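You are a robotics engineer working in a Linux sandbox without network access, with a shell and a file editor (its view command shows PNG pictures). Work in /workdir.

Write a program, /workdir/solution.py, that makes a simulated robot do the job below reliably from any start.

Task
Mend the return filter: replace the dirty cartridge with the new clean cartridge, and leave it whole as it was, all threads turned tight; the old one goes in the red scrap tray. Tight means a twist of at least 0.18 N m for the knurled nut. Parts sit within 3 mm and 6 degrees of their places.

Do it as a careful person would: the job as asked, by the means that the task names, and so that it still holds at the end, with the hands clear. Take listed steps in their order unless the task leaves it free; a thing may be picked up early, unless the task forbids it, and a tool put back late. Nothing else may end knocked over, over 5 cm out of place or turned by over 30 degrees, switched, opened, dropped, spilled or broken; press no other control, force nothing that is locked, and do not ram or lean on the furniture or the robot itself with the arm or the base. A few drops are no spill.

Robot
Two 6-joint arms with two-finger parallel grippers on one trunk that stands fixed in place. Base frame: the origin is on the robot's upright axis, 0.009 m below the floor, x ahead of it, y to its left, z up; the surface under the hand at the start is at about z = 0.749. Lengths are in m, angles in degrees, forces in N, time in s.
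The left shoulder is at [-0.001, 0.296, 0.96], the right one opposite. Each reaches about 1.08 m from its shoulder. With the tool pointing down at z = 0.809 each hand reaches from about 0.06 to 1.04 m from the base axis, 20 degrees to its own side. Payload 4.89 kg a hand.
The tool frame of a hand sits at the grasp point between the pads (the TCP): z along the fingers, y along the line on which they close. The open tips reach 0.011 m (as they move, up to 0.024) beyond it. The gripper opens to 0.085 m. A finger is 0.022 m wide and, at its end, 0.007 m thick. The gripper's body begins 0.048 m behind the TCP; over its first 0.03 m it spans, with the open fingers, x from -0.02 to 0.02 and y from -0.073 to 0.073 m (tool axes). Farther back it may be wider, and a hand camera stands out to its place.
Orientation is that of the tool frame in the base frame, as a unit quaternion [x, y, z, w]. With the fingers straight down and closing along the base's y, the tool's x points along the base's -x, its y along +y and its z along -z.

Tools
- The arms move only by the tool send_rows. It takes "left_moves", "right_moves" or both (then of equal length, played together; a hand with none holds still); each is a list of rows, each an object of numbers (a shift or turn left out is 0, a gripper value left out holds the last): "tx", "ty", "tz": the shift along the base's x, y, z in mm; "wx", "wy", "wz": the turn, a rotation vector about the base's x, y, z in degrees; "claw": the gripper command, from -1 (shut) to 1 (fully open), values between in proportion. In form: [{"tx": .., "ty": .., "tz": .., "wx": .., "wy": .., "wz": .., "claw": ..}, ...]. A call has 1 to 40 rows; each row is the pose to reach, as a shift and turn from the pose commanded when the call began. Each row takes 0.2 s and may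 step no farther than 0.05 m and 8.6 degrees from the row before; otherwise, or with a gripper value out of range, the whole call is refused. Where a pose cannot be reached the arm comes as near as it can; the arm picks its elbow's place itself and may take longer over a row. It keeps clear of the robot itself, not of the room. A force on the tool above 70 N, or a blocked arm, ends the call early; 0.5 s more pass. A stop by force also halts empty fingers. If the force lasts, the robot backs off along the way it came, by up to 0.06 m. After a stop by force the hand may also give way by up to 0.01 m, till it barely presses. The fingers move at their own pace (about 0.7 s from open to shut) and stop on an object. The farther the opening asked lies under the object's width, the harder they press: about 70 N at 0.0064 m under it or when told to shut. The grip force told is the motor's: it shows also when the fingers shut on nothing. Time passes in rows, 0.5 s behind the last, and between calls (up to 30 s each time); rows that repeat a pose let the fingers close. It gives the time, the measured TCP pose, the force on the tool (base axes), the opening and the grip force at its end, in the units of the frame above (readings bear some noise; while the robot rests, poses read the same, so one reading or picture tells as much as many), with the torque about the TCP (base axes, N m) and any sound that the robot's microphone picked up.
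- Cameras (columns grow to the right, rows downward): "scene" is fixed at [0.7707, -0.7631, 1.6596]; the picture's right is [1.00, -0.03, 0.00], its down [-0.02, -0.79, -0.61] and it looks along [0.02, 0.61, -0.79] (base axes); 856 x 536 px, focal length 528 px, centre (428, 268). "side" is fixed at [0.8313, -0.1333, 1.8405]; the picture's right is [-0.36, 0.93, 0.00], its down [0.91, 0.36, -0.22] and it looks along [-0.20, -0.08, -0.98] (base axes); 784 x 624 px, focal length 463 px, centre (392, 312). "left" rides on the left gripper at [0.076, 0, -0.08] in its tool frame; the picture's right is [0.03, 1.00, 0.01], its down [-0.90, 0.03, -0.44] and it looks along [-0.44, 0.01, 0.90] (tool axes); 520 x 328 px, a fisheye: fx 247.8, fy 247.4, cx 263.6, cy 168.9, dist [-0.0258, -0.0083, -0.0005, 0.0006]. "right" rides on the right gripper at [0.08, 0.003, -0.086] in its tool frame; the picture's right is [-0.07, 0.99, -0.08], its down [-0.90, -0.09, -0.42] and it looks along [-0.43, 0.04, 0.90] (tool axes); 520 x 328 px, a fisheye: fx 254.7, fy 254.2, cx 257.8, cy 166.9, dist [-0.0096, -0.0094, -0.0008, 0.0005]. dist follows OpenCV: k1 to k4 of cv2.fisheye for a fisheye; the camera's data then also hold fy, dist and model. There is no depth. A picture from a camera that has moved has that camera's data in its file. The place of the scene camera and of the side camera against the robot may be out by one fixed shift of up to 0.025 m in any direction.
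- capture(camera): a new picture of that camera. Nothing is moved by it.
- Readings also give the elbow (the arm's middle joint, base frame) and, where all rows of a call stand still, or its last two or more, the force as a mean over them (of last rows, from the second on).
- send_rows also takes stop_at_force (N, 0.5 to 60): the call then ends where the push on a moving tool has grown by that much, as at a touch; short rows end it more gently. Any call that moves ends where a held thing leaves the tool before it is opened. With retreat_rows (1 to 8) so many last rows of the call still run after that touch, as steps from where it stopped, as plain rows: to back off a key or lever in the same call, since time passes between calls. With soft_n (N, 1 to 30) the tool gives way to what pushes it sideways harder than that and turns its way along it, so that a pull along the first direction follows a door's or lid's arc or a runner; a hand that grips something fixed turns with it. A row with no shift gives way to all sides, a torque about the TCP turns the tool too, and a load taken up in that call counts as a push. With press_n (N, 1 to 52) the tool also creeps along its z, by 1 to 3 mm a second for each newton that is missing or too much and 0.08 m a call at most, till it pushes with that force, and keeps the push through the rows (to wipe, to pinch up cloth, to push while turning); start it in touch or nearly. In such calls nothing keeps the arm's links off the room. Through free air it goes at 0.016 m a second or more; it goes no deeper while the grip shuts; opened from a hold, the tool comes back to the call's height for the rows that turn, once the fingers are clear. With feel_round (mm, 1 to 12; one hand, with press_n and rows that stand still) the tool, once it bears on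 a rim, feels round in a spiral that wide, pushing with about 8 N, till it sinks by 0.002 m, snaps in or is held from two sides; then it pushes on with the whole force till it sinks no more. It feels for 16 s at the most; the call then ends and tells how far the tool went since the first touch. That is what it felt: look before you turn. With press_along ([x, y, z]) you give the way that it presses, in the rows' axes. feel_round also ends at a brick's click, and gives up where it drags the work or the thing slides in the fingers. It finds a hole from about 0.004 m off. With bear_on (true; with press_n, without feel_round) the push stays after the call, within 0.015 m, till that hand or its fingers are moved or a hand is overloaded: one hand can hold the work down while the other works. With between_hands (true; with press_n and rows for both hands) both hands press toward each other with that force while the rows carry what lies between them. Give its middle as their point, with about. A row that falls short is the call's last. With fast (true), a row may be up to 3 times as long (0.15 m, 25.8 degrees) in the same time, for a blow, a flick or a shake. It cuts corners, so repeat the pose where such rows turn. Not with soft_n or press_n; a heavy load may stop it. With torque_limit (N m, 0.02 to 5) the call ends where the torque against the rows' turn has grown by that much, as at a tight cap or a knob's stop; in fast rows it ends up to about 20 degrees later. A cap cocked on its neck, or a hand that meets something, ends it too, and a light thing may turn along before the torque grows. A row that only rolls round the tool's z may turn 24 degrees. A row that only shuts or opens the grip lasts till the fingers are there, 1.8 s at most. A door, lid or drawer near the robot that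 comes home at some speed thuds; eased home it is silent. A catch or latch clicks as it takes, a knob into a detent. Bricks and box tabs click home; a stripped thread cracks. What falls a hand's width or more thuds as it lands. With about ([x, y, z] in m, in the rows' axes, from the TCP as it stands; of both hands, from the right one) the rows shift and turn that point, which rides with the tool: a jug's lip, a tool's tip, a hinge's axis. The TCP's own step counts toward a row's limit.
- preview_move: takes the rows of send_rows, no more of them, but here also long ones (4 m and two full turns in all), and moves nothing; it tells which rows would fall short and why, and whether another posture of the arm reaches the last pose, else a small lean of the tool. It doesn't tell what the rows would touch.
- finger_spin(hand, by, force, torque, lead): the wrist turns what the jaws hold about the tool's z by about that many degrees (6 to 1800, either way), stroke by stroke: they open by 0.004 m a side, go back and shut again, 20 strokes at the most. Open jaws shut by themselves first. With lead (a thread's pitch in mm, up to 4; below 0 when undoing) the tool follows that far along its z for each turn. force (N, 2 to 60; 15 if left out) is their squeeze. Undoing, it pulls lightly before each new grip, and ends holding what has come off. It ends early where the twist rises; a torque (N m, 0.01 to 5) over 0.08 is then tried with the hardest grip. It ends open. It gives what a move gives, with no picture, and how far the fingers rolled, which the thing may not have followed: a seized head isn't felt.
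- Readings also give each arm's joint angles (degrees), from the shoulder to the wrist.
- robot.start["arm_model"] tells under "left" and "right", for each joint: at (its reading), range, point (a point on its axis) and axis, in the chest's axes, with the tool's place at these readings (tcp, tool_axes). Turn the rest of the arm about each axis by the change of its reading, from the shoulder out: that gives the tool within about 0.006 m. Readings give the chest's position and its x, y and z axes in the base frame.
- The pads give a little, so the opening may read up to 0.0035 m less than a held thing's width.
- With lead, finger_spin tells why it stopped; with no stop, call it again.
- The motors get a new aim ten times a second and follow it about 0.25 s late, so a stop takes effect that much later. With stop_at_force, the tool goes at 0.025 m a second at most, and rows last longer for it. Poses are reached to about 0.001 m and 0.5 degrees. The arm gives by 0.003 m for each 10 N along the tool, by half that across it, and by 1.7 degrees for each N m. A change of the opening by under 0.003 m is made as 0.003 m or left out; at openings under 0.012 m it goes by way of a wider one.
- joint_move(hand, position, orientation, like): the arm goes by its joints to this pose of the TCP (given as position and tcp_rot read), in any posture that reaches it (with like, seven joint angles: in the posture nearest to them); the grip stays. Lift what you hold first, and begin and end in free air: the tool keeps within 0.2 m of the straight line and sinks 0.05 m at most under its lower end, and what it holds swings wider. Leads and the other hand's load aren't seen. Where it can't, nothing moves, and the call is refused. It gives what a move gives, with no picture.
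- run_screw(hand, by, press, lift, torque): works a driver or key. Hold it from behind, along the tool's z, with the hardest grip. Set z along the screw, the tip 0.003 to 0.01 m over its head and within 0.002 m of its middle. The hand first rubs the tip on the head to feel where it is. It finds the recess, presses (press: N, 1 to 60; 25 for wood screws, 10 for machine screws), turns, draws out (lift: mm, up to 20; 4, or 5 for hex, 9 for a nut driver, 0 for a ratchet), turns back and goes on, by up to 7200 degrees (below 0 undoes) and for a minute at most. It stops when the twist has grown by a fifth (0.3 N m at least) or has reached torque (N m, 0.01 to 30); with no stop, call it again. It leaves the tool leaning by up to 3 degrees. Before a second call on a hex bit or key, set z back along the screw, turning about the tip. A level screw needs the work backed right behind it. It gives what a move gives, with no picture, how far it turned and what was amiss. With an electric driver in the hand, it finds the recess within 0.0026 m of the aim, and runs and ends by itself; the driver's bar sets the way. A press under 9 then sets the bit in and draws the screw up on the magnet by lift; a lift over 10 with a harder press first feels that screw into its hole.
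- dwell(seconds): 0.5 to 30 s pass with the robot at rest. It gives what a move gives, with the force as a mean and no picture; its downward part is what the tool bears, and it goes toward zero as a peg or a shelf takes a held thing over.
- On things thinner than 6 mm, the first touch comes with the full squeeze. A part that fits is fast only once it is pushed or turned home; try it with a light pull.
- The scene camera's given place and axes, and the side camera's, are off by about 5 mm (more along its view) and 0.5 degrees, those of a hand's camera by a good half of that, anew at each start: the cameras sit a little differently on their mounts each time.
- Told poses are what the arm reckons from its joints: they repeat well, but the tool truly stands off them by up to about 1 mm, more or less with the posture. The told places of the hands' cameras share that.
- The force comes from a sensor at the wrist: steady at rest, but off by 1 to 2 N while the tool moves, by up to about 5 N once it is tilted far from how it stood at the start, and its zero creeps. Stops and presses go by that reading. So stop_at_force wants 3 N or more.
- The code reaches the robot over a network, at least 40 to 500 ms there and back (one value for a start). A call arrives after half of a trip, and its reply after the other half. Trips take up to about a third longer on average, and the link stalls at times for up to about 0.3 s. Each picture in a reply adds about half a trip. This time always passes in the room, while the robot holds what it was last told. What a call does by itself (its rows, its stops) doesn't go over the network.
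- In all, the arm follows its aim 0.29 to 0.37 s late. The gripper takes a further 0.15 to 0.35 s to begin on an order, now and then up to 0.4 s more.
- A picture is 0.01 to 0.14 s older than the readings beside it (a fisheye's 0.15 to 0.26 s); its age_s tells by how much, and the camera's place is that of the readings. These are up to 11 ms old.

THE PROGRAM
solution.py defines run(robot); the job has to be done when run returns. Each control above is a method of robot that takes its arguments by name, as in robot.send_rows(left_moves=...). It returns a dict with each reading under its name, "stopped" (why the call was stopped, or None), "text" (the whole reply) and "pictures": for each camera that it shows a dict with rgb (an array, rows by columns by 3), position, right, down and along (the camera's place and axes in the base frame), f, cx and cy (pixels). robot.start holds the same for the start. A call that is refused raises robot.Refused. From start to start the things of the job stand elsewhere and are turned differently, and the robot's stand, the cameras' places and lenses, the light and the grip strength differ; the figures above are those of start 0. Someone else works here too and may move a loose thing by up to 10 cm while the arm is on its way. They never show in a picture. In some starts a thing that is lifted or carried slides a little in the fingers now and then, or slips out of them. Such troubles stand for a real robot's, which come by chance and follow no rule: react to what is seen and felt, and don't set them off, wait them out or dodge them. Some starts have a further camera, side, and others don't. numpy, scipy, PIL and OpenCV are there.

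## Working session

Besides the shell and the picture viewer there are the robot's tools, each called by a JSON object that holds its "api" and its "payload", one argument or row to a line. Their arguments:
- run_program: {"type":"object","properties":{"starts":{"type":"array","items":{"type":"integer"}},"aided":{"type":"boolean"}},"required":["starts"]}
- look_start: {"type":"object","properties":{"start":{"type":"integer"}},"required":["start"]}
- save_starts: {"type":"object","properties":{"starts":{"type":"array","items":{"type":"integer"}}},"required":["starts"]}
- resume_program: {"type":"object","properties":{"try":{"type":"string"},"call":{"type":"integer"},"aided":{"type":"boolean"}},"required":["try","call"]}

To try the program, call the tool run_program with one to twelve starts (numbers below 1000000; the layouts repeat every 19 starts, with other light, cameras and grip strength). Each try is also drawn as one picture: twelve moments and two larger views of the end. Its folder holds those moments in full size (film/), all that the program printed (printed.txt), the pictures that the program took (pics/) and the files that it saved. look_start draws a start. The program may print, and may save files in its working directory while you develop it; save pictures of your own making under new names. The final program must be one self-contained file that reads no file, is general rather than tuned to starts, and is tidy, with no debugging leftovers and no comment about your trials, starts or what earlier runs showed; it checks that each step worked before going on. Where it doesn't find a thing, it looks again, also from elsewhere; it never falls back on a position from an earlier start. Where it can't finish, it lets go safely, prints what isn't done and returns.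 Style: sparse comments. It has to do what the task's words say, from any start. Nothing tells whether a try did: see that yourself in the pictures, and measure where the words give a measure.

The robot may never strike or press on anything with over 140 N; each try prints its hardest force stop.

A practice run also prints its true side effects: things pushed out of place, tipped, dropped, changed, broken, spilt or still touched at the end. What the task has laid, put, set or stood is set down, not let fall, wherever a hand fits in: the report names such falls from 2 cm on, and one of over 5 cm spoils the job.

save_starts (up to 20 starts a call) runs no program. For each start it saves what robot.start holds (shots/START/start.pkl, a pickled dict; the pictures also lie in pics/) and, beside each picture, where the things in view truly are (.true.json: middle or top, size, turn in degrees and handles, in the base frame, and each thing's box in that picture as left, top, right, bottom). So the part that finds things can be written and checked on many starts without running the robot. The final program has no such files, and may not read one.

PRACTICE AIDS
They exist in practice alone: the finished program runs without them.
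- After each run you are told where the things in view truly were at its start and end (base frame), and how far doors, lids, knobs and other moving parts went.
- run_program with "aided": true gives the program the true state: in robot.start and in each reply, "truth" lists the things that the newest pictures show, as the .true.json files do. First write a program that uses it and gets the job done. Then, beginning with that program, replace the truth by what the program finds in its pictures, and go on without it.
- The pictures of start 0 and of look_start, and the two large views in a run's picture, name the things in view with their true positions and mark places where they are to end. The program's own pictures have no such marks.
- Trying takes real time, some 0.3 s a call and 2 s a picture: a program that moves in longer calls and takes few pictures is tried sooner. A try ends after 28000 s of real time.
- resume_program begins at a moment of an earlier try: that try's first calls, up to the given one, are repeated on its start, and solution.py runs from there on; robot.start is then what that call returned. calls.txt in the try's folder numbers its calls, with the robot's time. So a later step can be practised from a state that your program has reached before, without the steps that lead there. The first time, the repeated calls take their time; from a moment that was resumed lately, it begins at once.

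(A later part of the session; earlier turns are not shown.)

View /workdir/pics/m0.png

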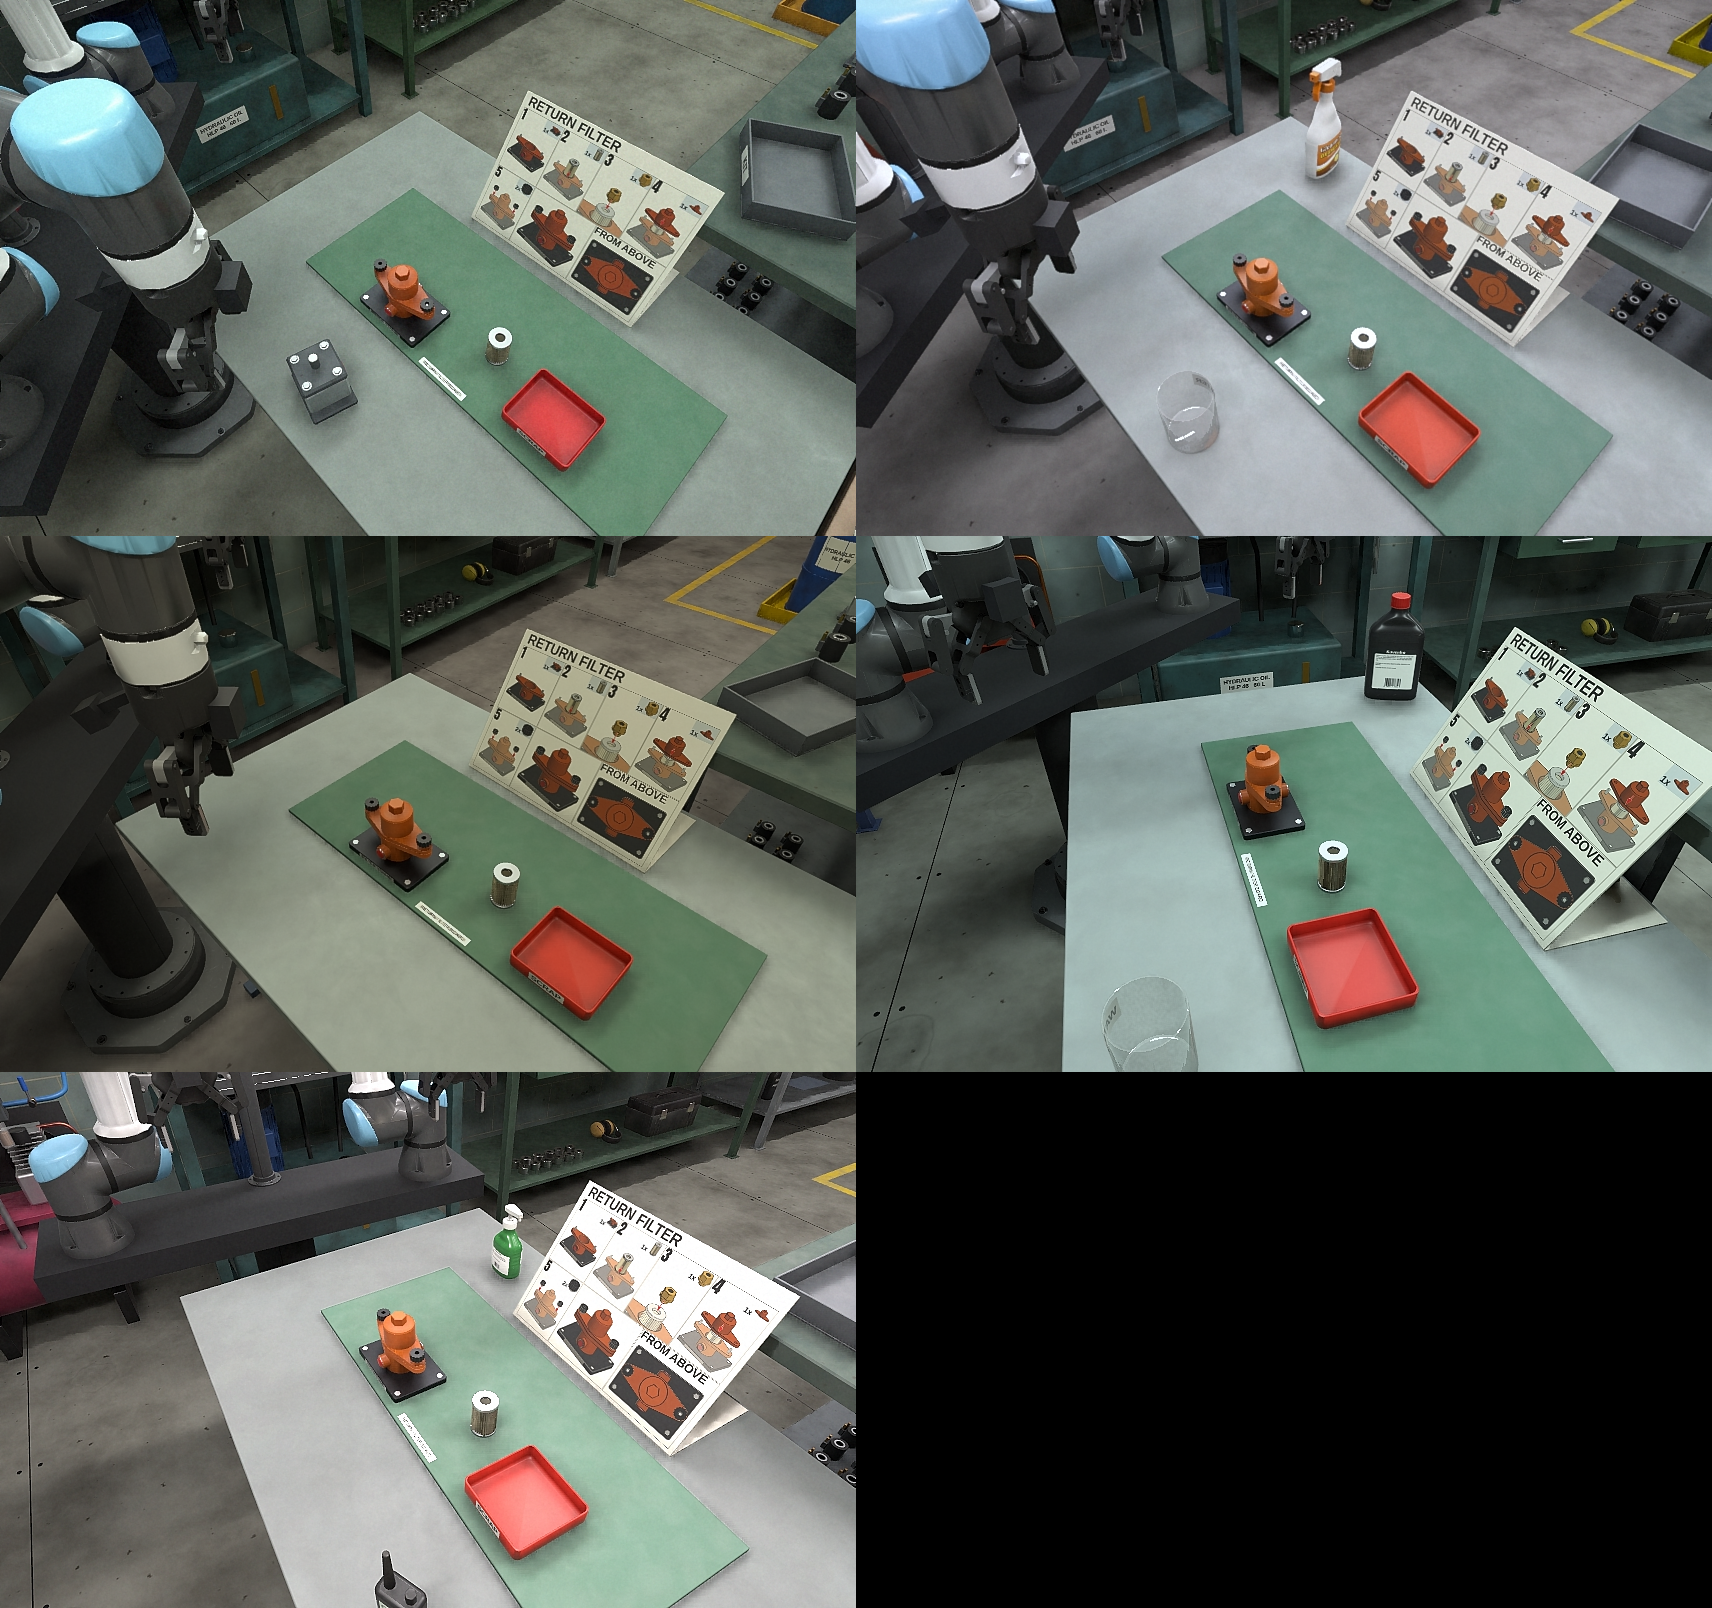

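View /workdir/pics/m1.png

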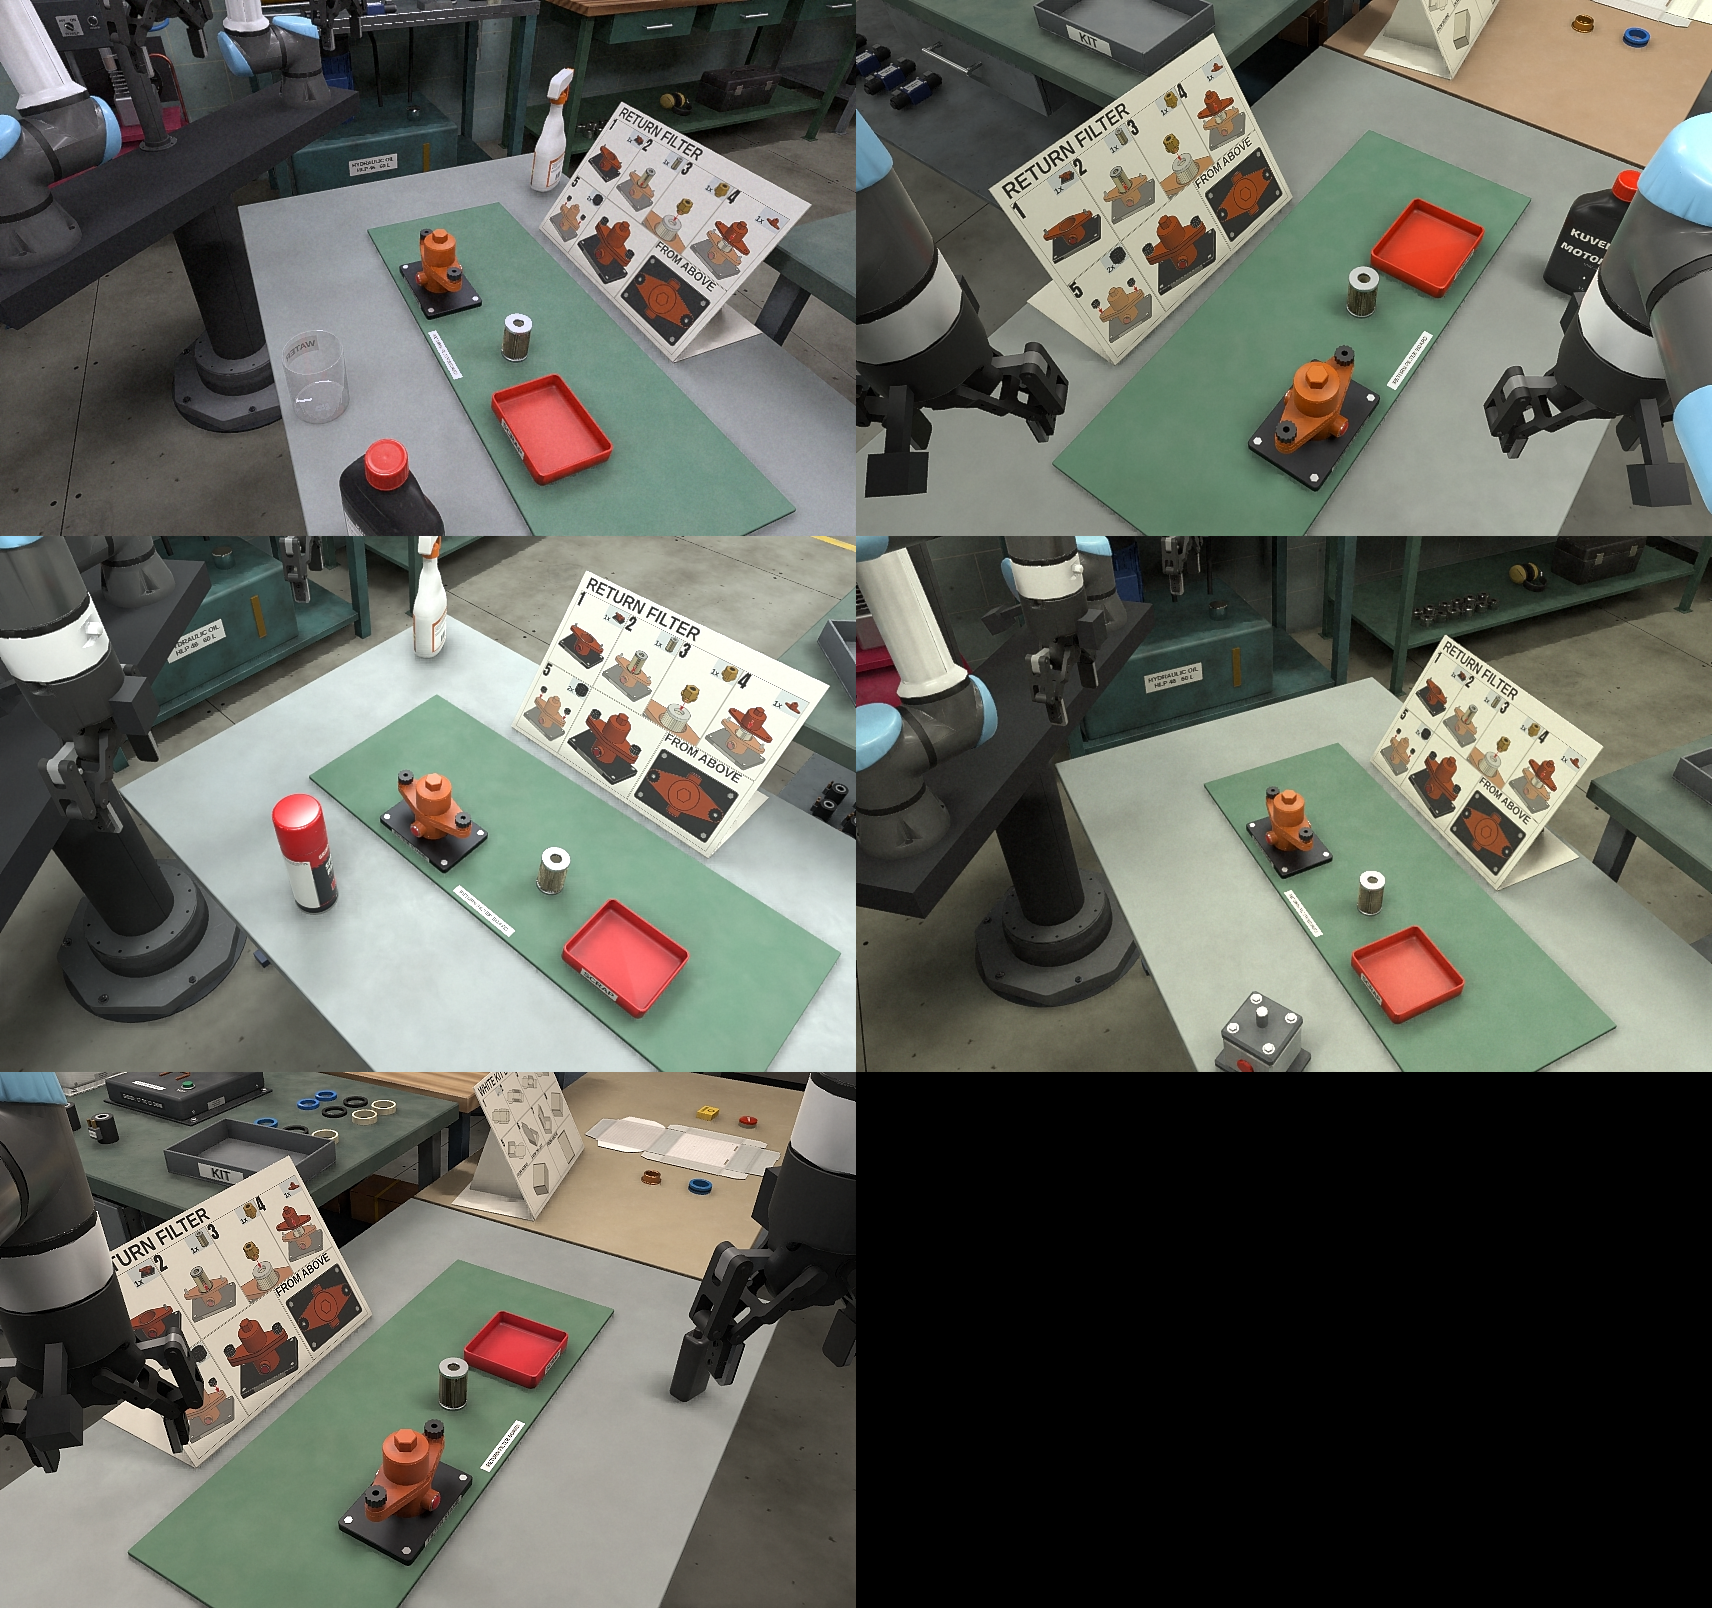

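View /workdir/pics/m2.png

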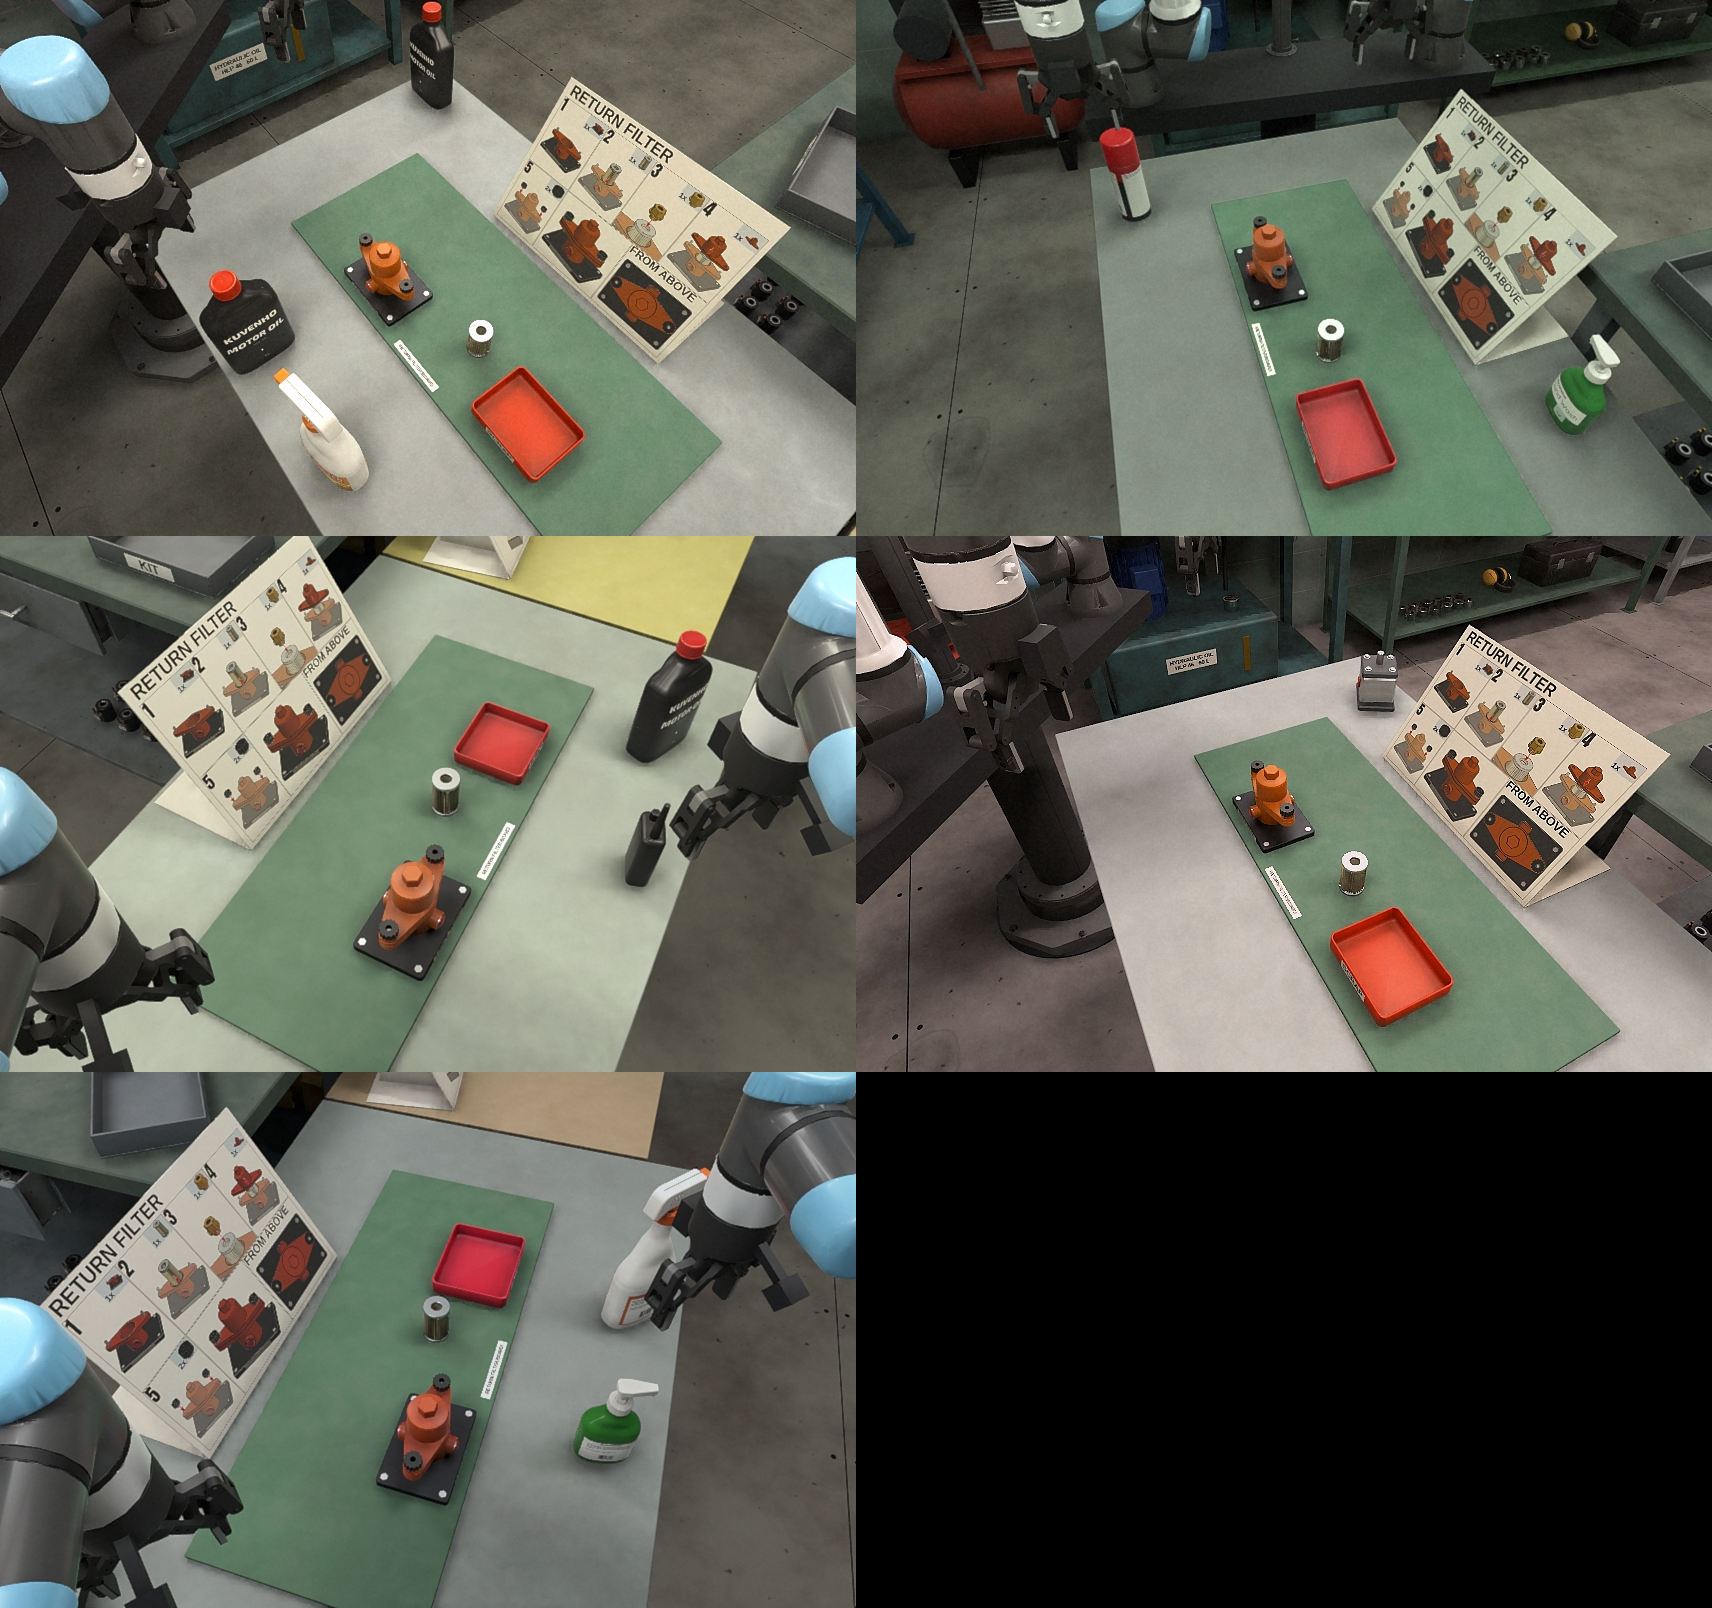

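View /workdir/pics/m3.png

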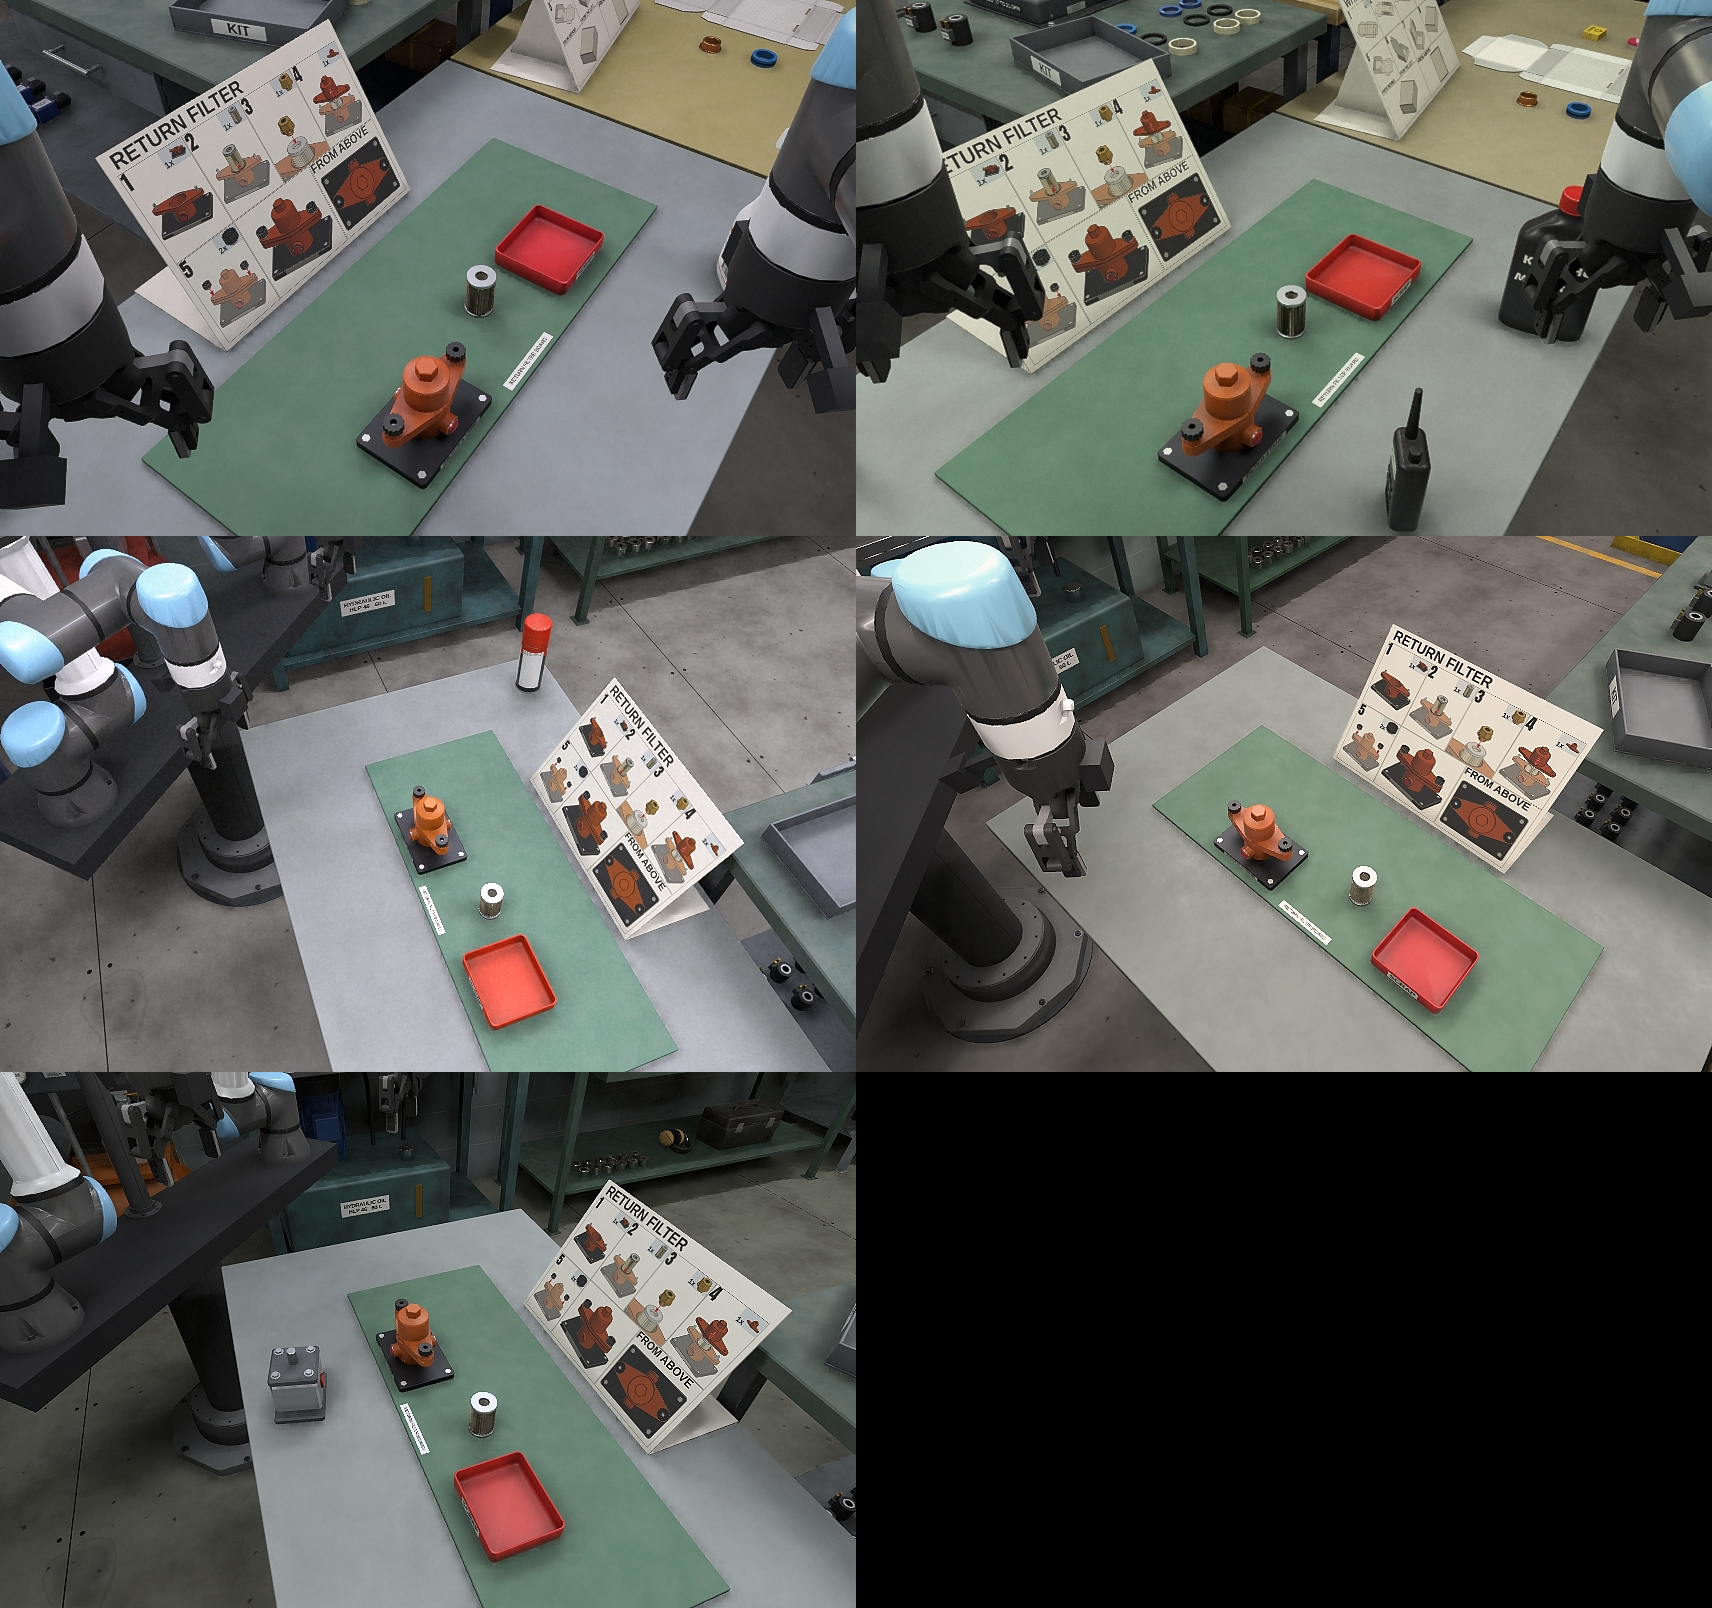

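```bash
mkdir -p /workdir/dev; cd /workdir; cat > dev/base.py <<'EOF'
import numpy as np, cv2, pickle
from scipy.spatial.transform import Rotation as Rot

DOWN = Rot.from_quat([0, 1, 0, 0])
def down(yaw, lean=0.0):
    return Rot.from_euler('z', yaw, degrees=True) * Rot.from_euler('y', -lean, degrees=True) * DOWN

class Arm:
    def __init__(s, robot, hand):
        s.robot, s.hand, s.last = robot, hand, robot.start
        s.shots = []
    def take(s, r, tag=''):
        s.last = r
        h = s.hand
        print(f"[{tag}] t={r['t']} p={r[h+'_position']} yaw={s.yaw:.1f} F={r[h+'_ft_force']} M={r[h+'_moment']} w={r[h+'_gripper_width']} g={r[h+'_finger_force']} q7={r[h+'_joint angles'][6]} stop={r['stopped']} pics={list(r.get('pictures',{}))}")
        extra = [l for l in r['text'].split('\n') if not l.startswith(('left_', 'right_', 'chest', 't:'))]
        if extra: print('    ', extra)
        return r
    @property
    def p(s): return np.array(s.last[s.hand + '_position'])
    @property
    def R(s): return Rot.from_quat(s.last[s.hand + '_tcp_rot'])
    @property
    def F(s): return np.array(s.last[s.hand + '_ft_force'])
    @property
    def w(s): return s.last[s.hand + '_gripper_width']
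    @property
    def yaw(s):
        y = s.R.apply([0, 1, 0]); return np.degrees(np.arctan2(-y[0], y[1]))
    def rows(s, rows, tag='rows', **k):
        return s.take(s.robot.send_rows(**{s.hand + '_moves': rows}, **k), tag)
    def rel(s, d=(0, 0, 0), w=(0, 0, 0), width=None, step=0.03, hold=1, tag='rel', **k):
        d = np.array(d, float); w = np.array(w, float)
        n = int(max(1, np.ceil(np.linalg.norm(d) / step), np.ceil(np.linalg.norm(w) / 8)))
        rows = []
        for f in list(np.arange(1, n + 1) / n) + [1] * hold:
            r = dict(zip(('tx', 'ty', 'tz', 'wx', 'wy', 'wz'), map(float, np.r_[d * 1000, w] * f)))
            if width is not None: r['claw'] = float(np.clip(width / 0.085 * 2 - 1, -1, 1))
            rows.append(r)
        return s.rows(rows, tag, **k)
    def go(s, p, R=None, tag='go', **k):
        w = (R * s.R.inv()).as_rotvec(degrees=True) if R is not None else (0, 0, 0)
        return s.rel(np.array(p) - s.p, w, tag=tag + str(np.round(p, 4)), **k)
    def grip(s, width, hold=2):
        return s.rel(width=width, hold=hold, tag='grip')
    def snap(s, name, cam=None):
        r = s.robot.capture(camera=cam or s.hand)
        pic = r['pictures'][cam or s.hand]
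        if s.hand + '_position' in r: s.last = r
        pickle.dump(dict(pic=pic, p=s.p, q=s.R.as_quat(), w=s.w, truth=r.get('truth')), open(name + '.pkl', 'wb'))
        return r
def things(r):
    t = r['truth']
    return t['things'] if isinstance(t, dict) else t
EOF
cat > dev/e1.py <<'EOF'
def run(robot):
    print(robot.start['truth'])
    T = things(robot.start)
    cov = [t for t in T if t['name'] == 'filter cover'][0]
    nuts = [np.array(t['centre']) for t in T if t['name'] == 'knurled nut'][:2]
    c = np.array(cov['centre']); yaw = cov['yaw']
    a = Arm(robot, 'right')
    a.go([c[0], c[1], 1.1], down(yaw))
    r = a.snap('a0'); print(r.keys(), r['text'])
    for i, dy in enumerate([0, 90, 180]):
        a.go([c[0], c[1], 0.95], down(yaw + dy)); a.snap(f'b{i}')
    n = nuts[0]
    a.go([n[0], n[1], 0.92], down(yaw + 90), width=0.045); a.snap('c0')
    a.go([n[0], n[1], 0.92], down(yaw)); a.snap('c1')
    a.go(n + [0, 0, 0.04], down(yaw)); a.snap('c2')
    a.go(n + [0, 0, 0.017], down(yaw), stop_at_force=8); a.snap('c3')
    a.grip(0.022); a.snap('c4')
    a.take(robot.finger_spin(hand='right', by=-1800, force=15, lead=-1.0), 'spin'); a.snap('c5')
    print(things(a.last))
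EOF
cat dev/base.py dev/e1.py > solution.py
```

```text
(no output)
```

{"api": "run_program", "payload": {
  "starts": [0],
  "aided": true
}}

```text
start 0: the program ran to its end; ended at 93 s after 20 calls; force stops 0; side effects: the hand isn't clear of rf nut0; rf nut0 was turned back after it was tightened; picture: runs/002_start0/film.png
truly, at the start (base frame, m): clean cartridge middle [0.913, -0.3, 0.791], turned -47.0 degrees; filter cover middle [0.74, -0.188, 0.85], turned -47.0 degrees; knurled nut middle [0.696, -0.14, 0.835], turned 72.0 degrees; knurled nut middle [0.784, -0.235, 0.834], turned 86.0 degrees; red scrap tray top [0.993, -0.431, 0.761], turned -47.0 degrees; water jug middle [0.593, -0.327, 0.804], turned 155.0 degrees
truly, at the end (base frame, m): clean cartridge middle [0.913, -0.3, 0.791], turned -47.0 degrees; filter cover middle [0.74, -0.189, 0.85], turned -47.0 degrees; knurled nut middle [0.696, -0.14, 0.839], turned -79.0 degrees; knurled nut middle [0.784, -0.235, 0.834], turned 86.0 degrees; red scrap tray top [0.993, -0.431, 0.761], turned -47.0 degrees; filter bowl middle [0.74, -0.188, 0.796], turned -47.0 degrees; water jug middle [0.593, -0.327, 0.804], turned 155.0 degrees; return filter board middle [0.915, -0.244, 0.753], turned -47.0 degrees; leaflet middle [1.106, -0.027, 0.882], turned -46.0 degrees; red scrap tray middle [0.993, -0.431, 0.773], turned -47.0 degrees
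 of: [200.0, -140.0]"]
[go[ 0.696 -0.14   0.92 ]] t=19.4 p=[0.6961, -0.1398, 0.9199] yaw=-47.0 F=[-0.6, 0.3, -0.4] M=[-0.07, -0.07, -0.01] w=0.0452 g=0.1 q7=59.6 stop=None pics=[]
     ["right joints allow a turn about the tool's z of: [110.0, -230.0]"]
[go[ 0.696 -0.14   0.875]] t=20.9 p=[0.6959, -0.1397, 0.8751] yaw=-46.9 F=[-0.4, 0.0, 0.6] M=[-0.02, -0.05, 0.01] w=0.0452 g=0.2 q7=59.6 stop=None pics=[]
     ["right joints allow a turn about the tool's z of: [110.0, -230.0]"]
[go[ 0.696 -0.14   0.852]] t=22.9 p=[0.6956, -0.1398, 0.8513] yaw=-46.9 F=[0.4, 0.1, 0.1] M=[-0.01, 0.07, 0.01] w=0.0452 g=0.1 q7=59.6 stop=None pics=[]
     ["right joints allow a turn about the tool's z of: [110.0, -230.0]"]
[grip] t=24.9 p=[0.6956, -0.1398, 0.8514] yaw=-46.9 F=[0.3, -0.2, 0.2] M=[0.02, 0.05, 0.01] w=0.0253 g=24.2 q7=59.6 stop=None pics=[]
     ["right joints allow a turn about the tool's z of: [110.0, -230.0]"]
[spin] t=92.5 p=[0.6961, -0.1403, 0.8554] yaw=162.8 F=[0.1, 0.9, 0.3] M=[-0.14, 0.03, -0.02] w=0.0376 g=0.0 q7=-149.9 stop=None pics=[]
     ['fingers rolled: -930.0', 'strokes: 6']
[{'name': 'clean cartridge', 'centre': [0.913, -0.3, 0.791], 'size': [0.043, 0.043, 0.069], 'yaw': -47.0, 'tilt': 0, 'foot_top_z': [0.757, 0.826]}, {'name': 'filter cover', 'centre': [0.74, -0.189, 0.85], 'size': [0.157, 0.063, 0.064], 'yaw': -47.0, 'tilt': 0, 'foot_top_z': [0.818, 0.881]}, {'name': 'knurled nut', 'centre': [0.696, -0.14, 0.839], 'size': [0.025, 0.025, 0.017], 'yaw': -79.0, 'tilt': 0, 'foot_top_z': [0.83, 0.847]}, {'name': 'knurled nut', 'centre': [0.784, -0.235, 0.834], 'size': [0.025, 0.025, 0.017], 'yaw': 86.0, 'tilt': 0, 'foot_top_z': [0.826, 0.843]}, {'name': 'red scrap tray', 'top': [0.993, -0.431, 0.761], 'size': [0.126, 0.105], 'yaw': -47.0}, {'name': 'filter bowl', 'centre':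 [0.74, -0.188, 0.796], 'size': [0.157, 0.108, 0.077], 'yaw': -47.0, 'tilt': 0, 'foot_top_z': [0.757, 0.834]}, {'name': 'water jug', 'centre': [0.593, -0.327, 0.804], 'size': [0.084, 0.084, 0.11], 'yaw': 155.0, 'tilt': 0, 'foot_top_z': [0.749, 0.859]}, {'name': 'return filter board', 'centre': [0.915, -0.244, 0.753], 'size': [0.8, 0.32, 0.008], 'yaw': -47.0, 'tilt': 0, 'foot_top_z': [0.749, 0.757]}, {'name': 'leaflet', 'centre': [1.106, -0.027, 0.882], 'size': [0.42, 0.193, 0.265], 'yaw': -46.0, 'tilt': 0, 'foot_top_z': [0.749, 1.014]}, {'name': 'red scrap tray', 'centre': [0.993, -0.431, 0.773], 'size': [0.138, 0.116, 0.032], 'yaw': -47.0, 'tilt': 0, 'foot_top_z': [0.757, 0.789]}]
```

```bash
cd /workdir; ls runs runs/002_start0 runs/002_start0/*/; cat runs/002_start0/calls.txt; head -c 5000 runs/002_start0/printed.txt
```

```text
runs:
002_start0

runs/002_start0:
a0.pkl
b0.pkl
b1.pkl
b2.pkl
c0.pkl
c1.pkl
c2.pkl
c3.pkl
c4.pkl
c5.pkl
calls.txt
film
film.png
pics
printed.txt
solution.py

runs/002_start0/film/:
00_0s.png
01_5s.png
02_5s.png
03_12s.png
04_12s.png
05_19s.png
06_19s.png
07_25s.png
08_25s.png
09_92s.png
10_92s.png
11_93s.png

runs/002_start0/pics/:
000_left.json
000_left.png
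000_right.json
000_right.png
000_scene.json
000_scene.png
000_side.json
000_side.png
002_right.json
002_right.png
005_right.json
005_right.png
007_right.json
007_right.png
010_right.json
010_right.png
012_right.json
012_right.png
015_right.json
015_right.png
017_right.json
017_right.png
019_right.json
019_right.png
022_right.json
022_right.png
025_right.json
025_right.png
1 3.3 s send_rows
2 3.4 s capture
3 5.4 s send_rows
4 5.5 s capture
5 8.9 s send_rows
6 9.0 s capture
7 12.4 s send_rows
8 12.6 s capture
9 15.9 s send_rows
10 16.0 s capture
11 19.4 s send_rows
12 19.6 s capture
13 20.9 s send_rows
14 21.1 s capture
15 22.9 s send_rows
16 23.1 s capture
17 24.9 s send_rows
18 25.0 s capture
19 92.5 s finger_spin
20 92.6 s capture
[{'name': 'clean cartridge', 'centre': [0.913, -0.3, 0.791], 'size': [0.043, 0.043, 0.069], 'yaw': -47.0, 'tilt': 0, 'foot_top_z': [0.757, 0.826]}, {'name': 'filter cover', 'centre': [0.74, -0.188, 0.85], 'size': [0.157, 0.063, 0.064], 'yaw': -47.0, 'tilt': 0, 'foot_top_z': [0.818, 0.881]}, {'name': 'knurled nut', 'centre': [0.696, -0.14, 0.835], 'size': [0.025, 0.025, 0.017], 'yaw': 72.0, 'tilt': 0, 'foot_top_z': [0.827, 0.844]}, {'name': 'knurled nut', 'centre': [0.784, -0.235, 0.834], 'size': [0.025, 0.025, 0.017], 'yaw': 86.0, 'tilt': 0, 'foot_top_z': [0.826, 0.843]}, {'name': 'red scrap tray', 'top': [0.993, -0.431, 0.761], 'size': [0.126, 0.105], 'yaw': -47.0}, {'name': 'water jug', 'centre': [0.593, -0.327, 0.804], 'size': [0.084, 0.084, 0.11], 'yaw': 155.0, 'tilt': 0, 'foot_top_z': [0.749, 0.859]}]
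[go[ 0.74  -0.188  1.1  ]] t=3.3 p=[0.7397, -0.1878, 1.0995] yaw=-46.9 F=[0.1, 0.2, -0.5] M=[-0.05, 0.02, 0.0] w=0.0851 g=0.0 q7=54.9 stop=None pics=[]
     ["right joints allow a turn about the tool's z of: [120.0, -230.0]"]
dict_keys(['stopped', 'text', 'taken', 'truth', 'pictures']) taken
[go[ 0.74  -0.188  0.95 ]] t=5.4 p=[0.7401, -0.1884, 0.9506] yaw=-46.9 F=[-0.1, 0.6, 0.2] M=[-0.09, 0.0, 0.0] w=0.0851 g=0.1 q7=55.1 stop=None pics=[]
     ["right joints allow a turn about the tool's z of: [120.0, -230.0]"]
[go[ 0.74  -0.188  0.95 ]] t=8.9 p=[0.7405, -0.1882, 0.95] yaw=42.7 F=[-0.7, 0.3, 0.1] M=[-0.06, -0.1, 0.0] w=0.0851 g=0.0 q7=-34.6 stop=None pics=[]
     ["right joints allow a turn about the tool's z of: [210.0, -140.0]"]
[go[ 0.74  -0.188  0.95 ]] t=12.4 p=[0.7393, -0.1879, 0.9496] yaw=133.1 F=[0.3, 0.1, 0.1] M=[-0.02, 0.06, 0.0] w=0.0851 g=0.1 q7=-125.0 stop=None pics=[]
     ["right joints allow a turn about the tool's z of: [300.0, -50.0]"]
[go[ 0.696 -0.14   0.92 ]] t=15.9 p=[0.6964, -0.1401, 0.9203] yaw=43.0 F=[0.8, 0.5, -0.1] M=[-0.07, 0.12, 0.0] w=0.0452 g=0.0 q7=-30.4 stop=None pics=[]
     ["right joints allow a turn about the tool's z of: [200.0, -140.0]"]
[go[ 0.696 -0.14   0.92 ]] t=19.4 p=[0.6961, -0.1398, 0.9199] yaw=-47.0 F=[-0.6, 0.3, -0.4] M=[-0.07, -0.07, -0.01] w=0.0452 g=0.1 q7=59.6 stop=None pics=[]
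     ["right joints allow a turn about the tool's z of: [110.0, -230.0]"]
[go[ 0.696 -0.14   0.875]] t=20.9 p=[0.6959, -0.1397, 0.8751] yaw=-46.9 F=[-0.4, 0.0, 0.6] M=[-0.02, -0.05, 0.01] w=0.0452 g=0.2 q7=59.6 stop=None pics=[]
     ["right joints allow a turn about the tool's z of: [110.0, -230.0]"]
[go[ 0.696 -0.14   0.852]] t=22.9 p=[0.6956, -0.1398, 0.8513] yaw=-46.9 F=[0.4, 0.1, 0.1] M=[-0.01, 0.07, 0.01] w=0.0452 g=0.1 q7=59.6 stop=None pics=[]
     ["right joints allow a turn about the tool's z of: [110.0, -230.0]"]
[grip] t=24.9 p=[0.6956, -0.1398, 0.8514] yaw=-46.9 F=[0.3, -0.2, 0.2] M=[0.02, 0.05, 0.01] w=0.0253 g=24.2 q7=59.6 stop=None pics=[]
     ["right joints allow a turn about the tool's z of: [110.0, -230.0]"]
[spin] t=92.5 p=[0.6961, -0.1403, 0.8554] yaw=162.8 F=[0.1, 0.9, 0.3] M=[-0.14, 0.03, -0.02] w=0.0376 g=0.0 q7=-149.9 stop=None pics=[]
     ['fingers rolled: -930.0', 'strokes: 6']
[{'name': 'clean cartridge', 'centre': [0.913, -0.3, 0.791], 'size': [0.043, 0.043, 0.069], 'yaw': -47.0, 'tilt': 0, 'foot_top_z': [0.757, 0.826]}, {'name': 'filter cover', 'centre': [0.74, -0.189, 0.85], 'size': [0.157, 0.063, 0.064], 'yaw': -47.0, 'tilt': 0, 'foot_top_z': [0.818, 0.881]}, {'name': 'knurled nut', 'centre': [0.696, -0.14, 0.839], 'size': [0.025, 0.025, 0.017], 'yaw': -79.0, 'tilt': 0, 'foot_top_z': [0.83, 0.847]}, {'name': 'knurled nut', 'centre': [0.784, -0.235, 0.834], 'size': [0.025, 0.025, 0.017], 'yaw': 86.0, 'tilt': 0, 'foot_top_z': [0.826, 0.843]}, {'name': 'red scrap tray', 'top': [0.993, -0.431, 0.761], 'size': [0.126, 0.105], 'yaw': -47.0}, {'name': 'filter bowl', 'centre': [0.74, -0.188, 0.796], 'size': [0.157, 0.108, 0.077], 'yaw': -47.0, 'tilt': 0, 'foot_top_z': [0.757, 0.834]}, {'name': 'water jug', 'centre': [0.593, -0.327, 0.804], 'size':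 [0.084, 0.084, 0.11], 'yaw': 155.0, 'tilt': 0, 'foot_top_z': [0.749, 0.859]}, {'name': 'return filter board', 'centre': [0.915, -0.244, 0.753], 'size': [0.8, 0.32, 0.008], 'yaw': -47.0, 'tilt': 0, 'foot_top_z': [0.749, 0.757]}, {'name': 'leaflet', 'centre': [1.106, -0.027, 0.882], 'size': [0.42, 0.193, 0.265], 'yaw': -46.0, 'tilt': 0, 'foot_top_z': [0.749, 1.014]}, {'name': 'red scrap tray', 'centre': [0.993, -0.431, 0.773], 'size': [0.138, 0.116, 0.032], 'yaw': -47.0, 'tilt': 0, 'foot_top_z': [0.757, 0.789]}]
```

```bash
cd /workdir; cat > dev/mont.py <<'EOF'
import sys,pickle,numpy as np,cv2
# mont.py out cols scale files...
out,cols,sc=sys.argv[1],int(sys.argv[2]),float(sys.argv[3])
ims=[]
for f in sys.argv[4:]:
    im=pickle.load(open(f,'rb'))['pic']['rgb'][...,::-1].copy() if f.endswith('pkl') else cv2.imread(f)
    im=cv2.resize(im,None,fx=sc,fy=sc,interpolation=cv2.INTER_CUBIC if sc>1 else cv2.INTER_AREA)
    cv2.putText(im,'/'.join(x for x in f.split('/')[1:] if x!='pics'),(4,14),0,0.45,(0,255,255),1)
    ims.append(im)
h=max(i.shape[0] for i in ims);w=max(i.shape[1] for i in ims)
W=np.zeros((h*-(-len(ims)//cols),w*cols,3),np.uint8)
for k,i in enumerate(ims): W[k//cols*h:k//cols*h+i.shape[0],k%cols*w:k%cols*w+i.shape[1]]=i
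cv2.imwrite(out,W)
EOF
R=runs/002_start0; python3 dev/mont.py pics/z.png 3 1.2 $R/{a0,b0,b1,b2,c0,c1,c2,c4,c5}.pkl
```

```text
(no output)
```

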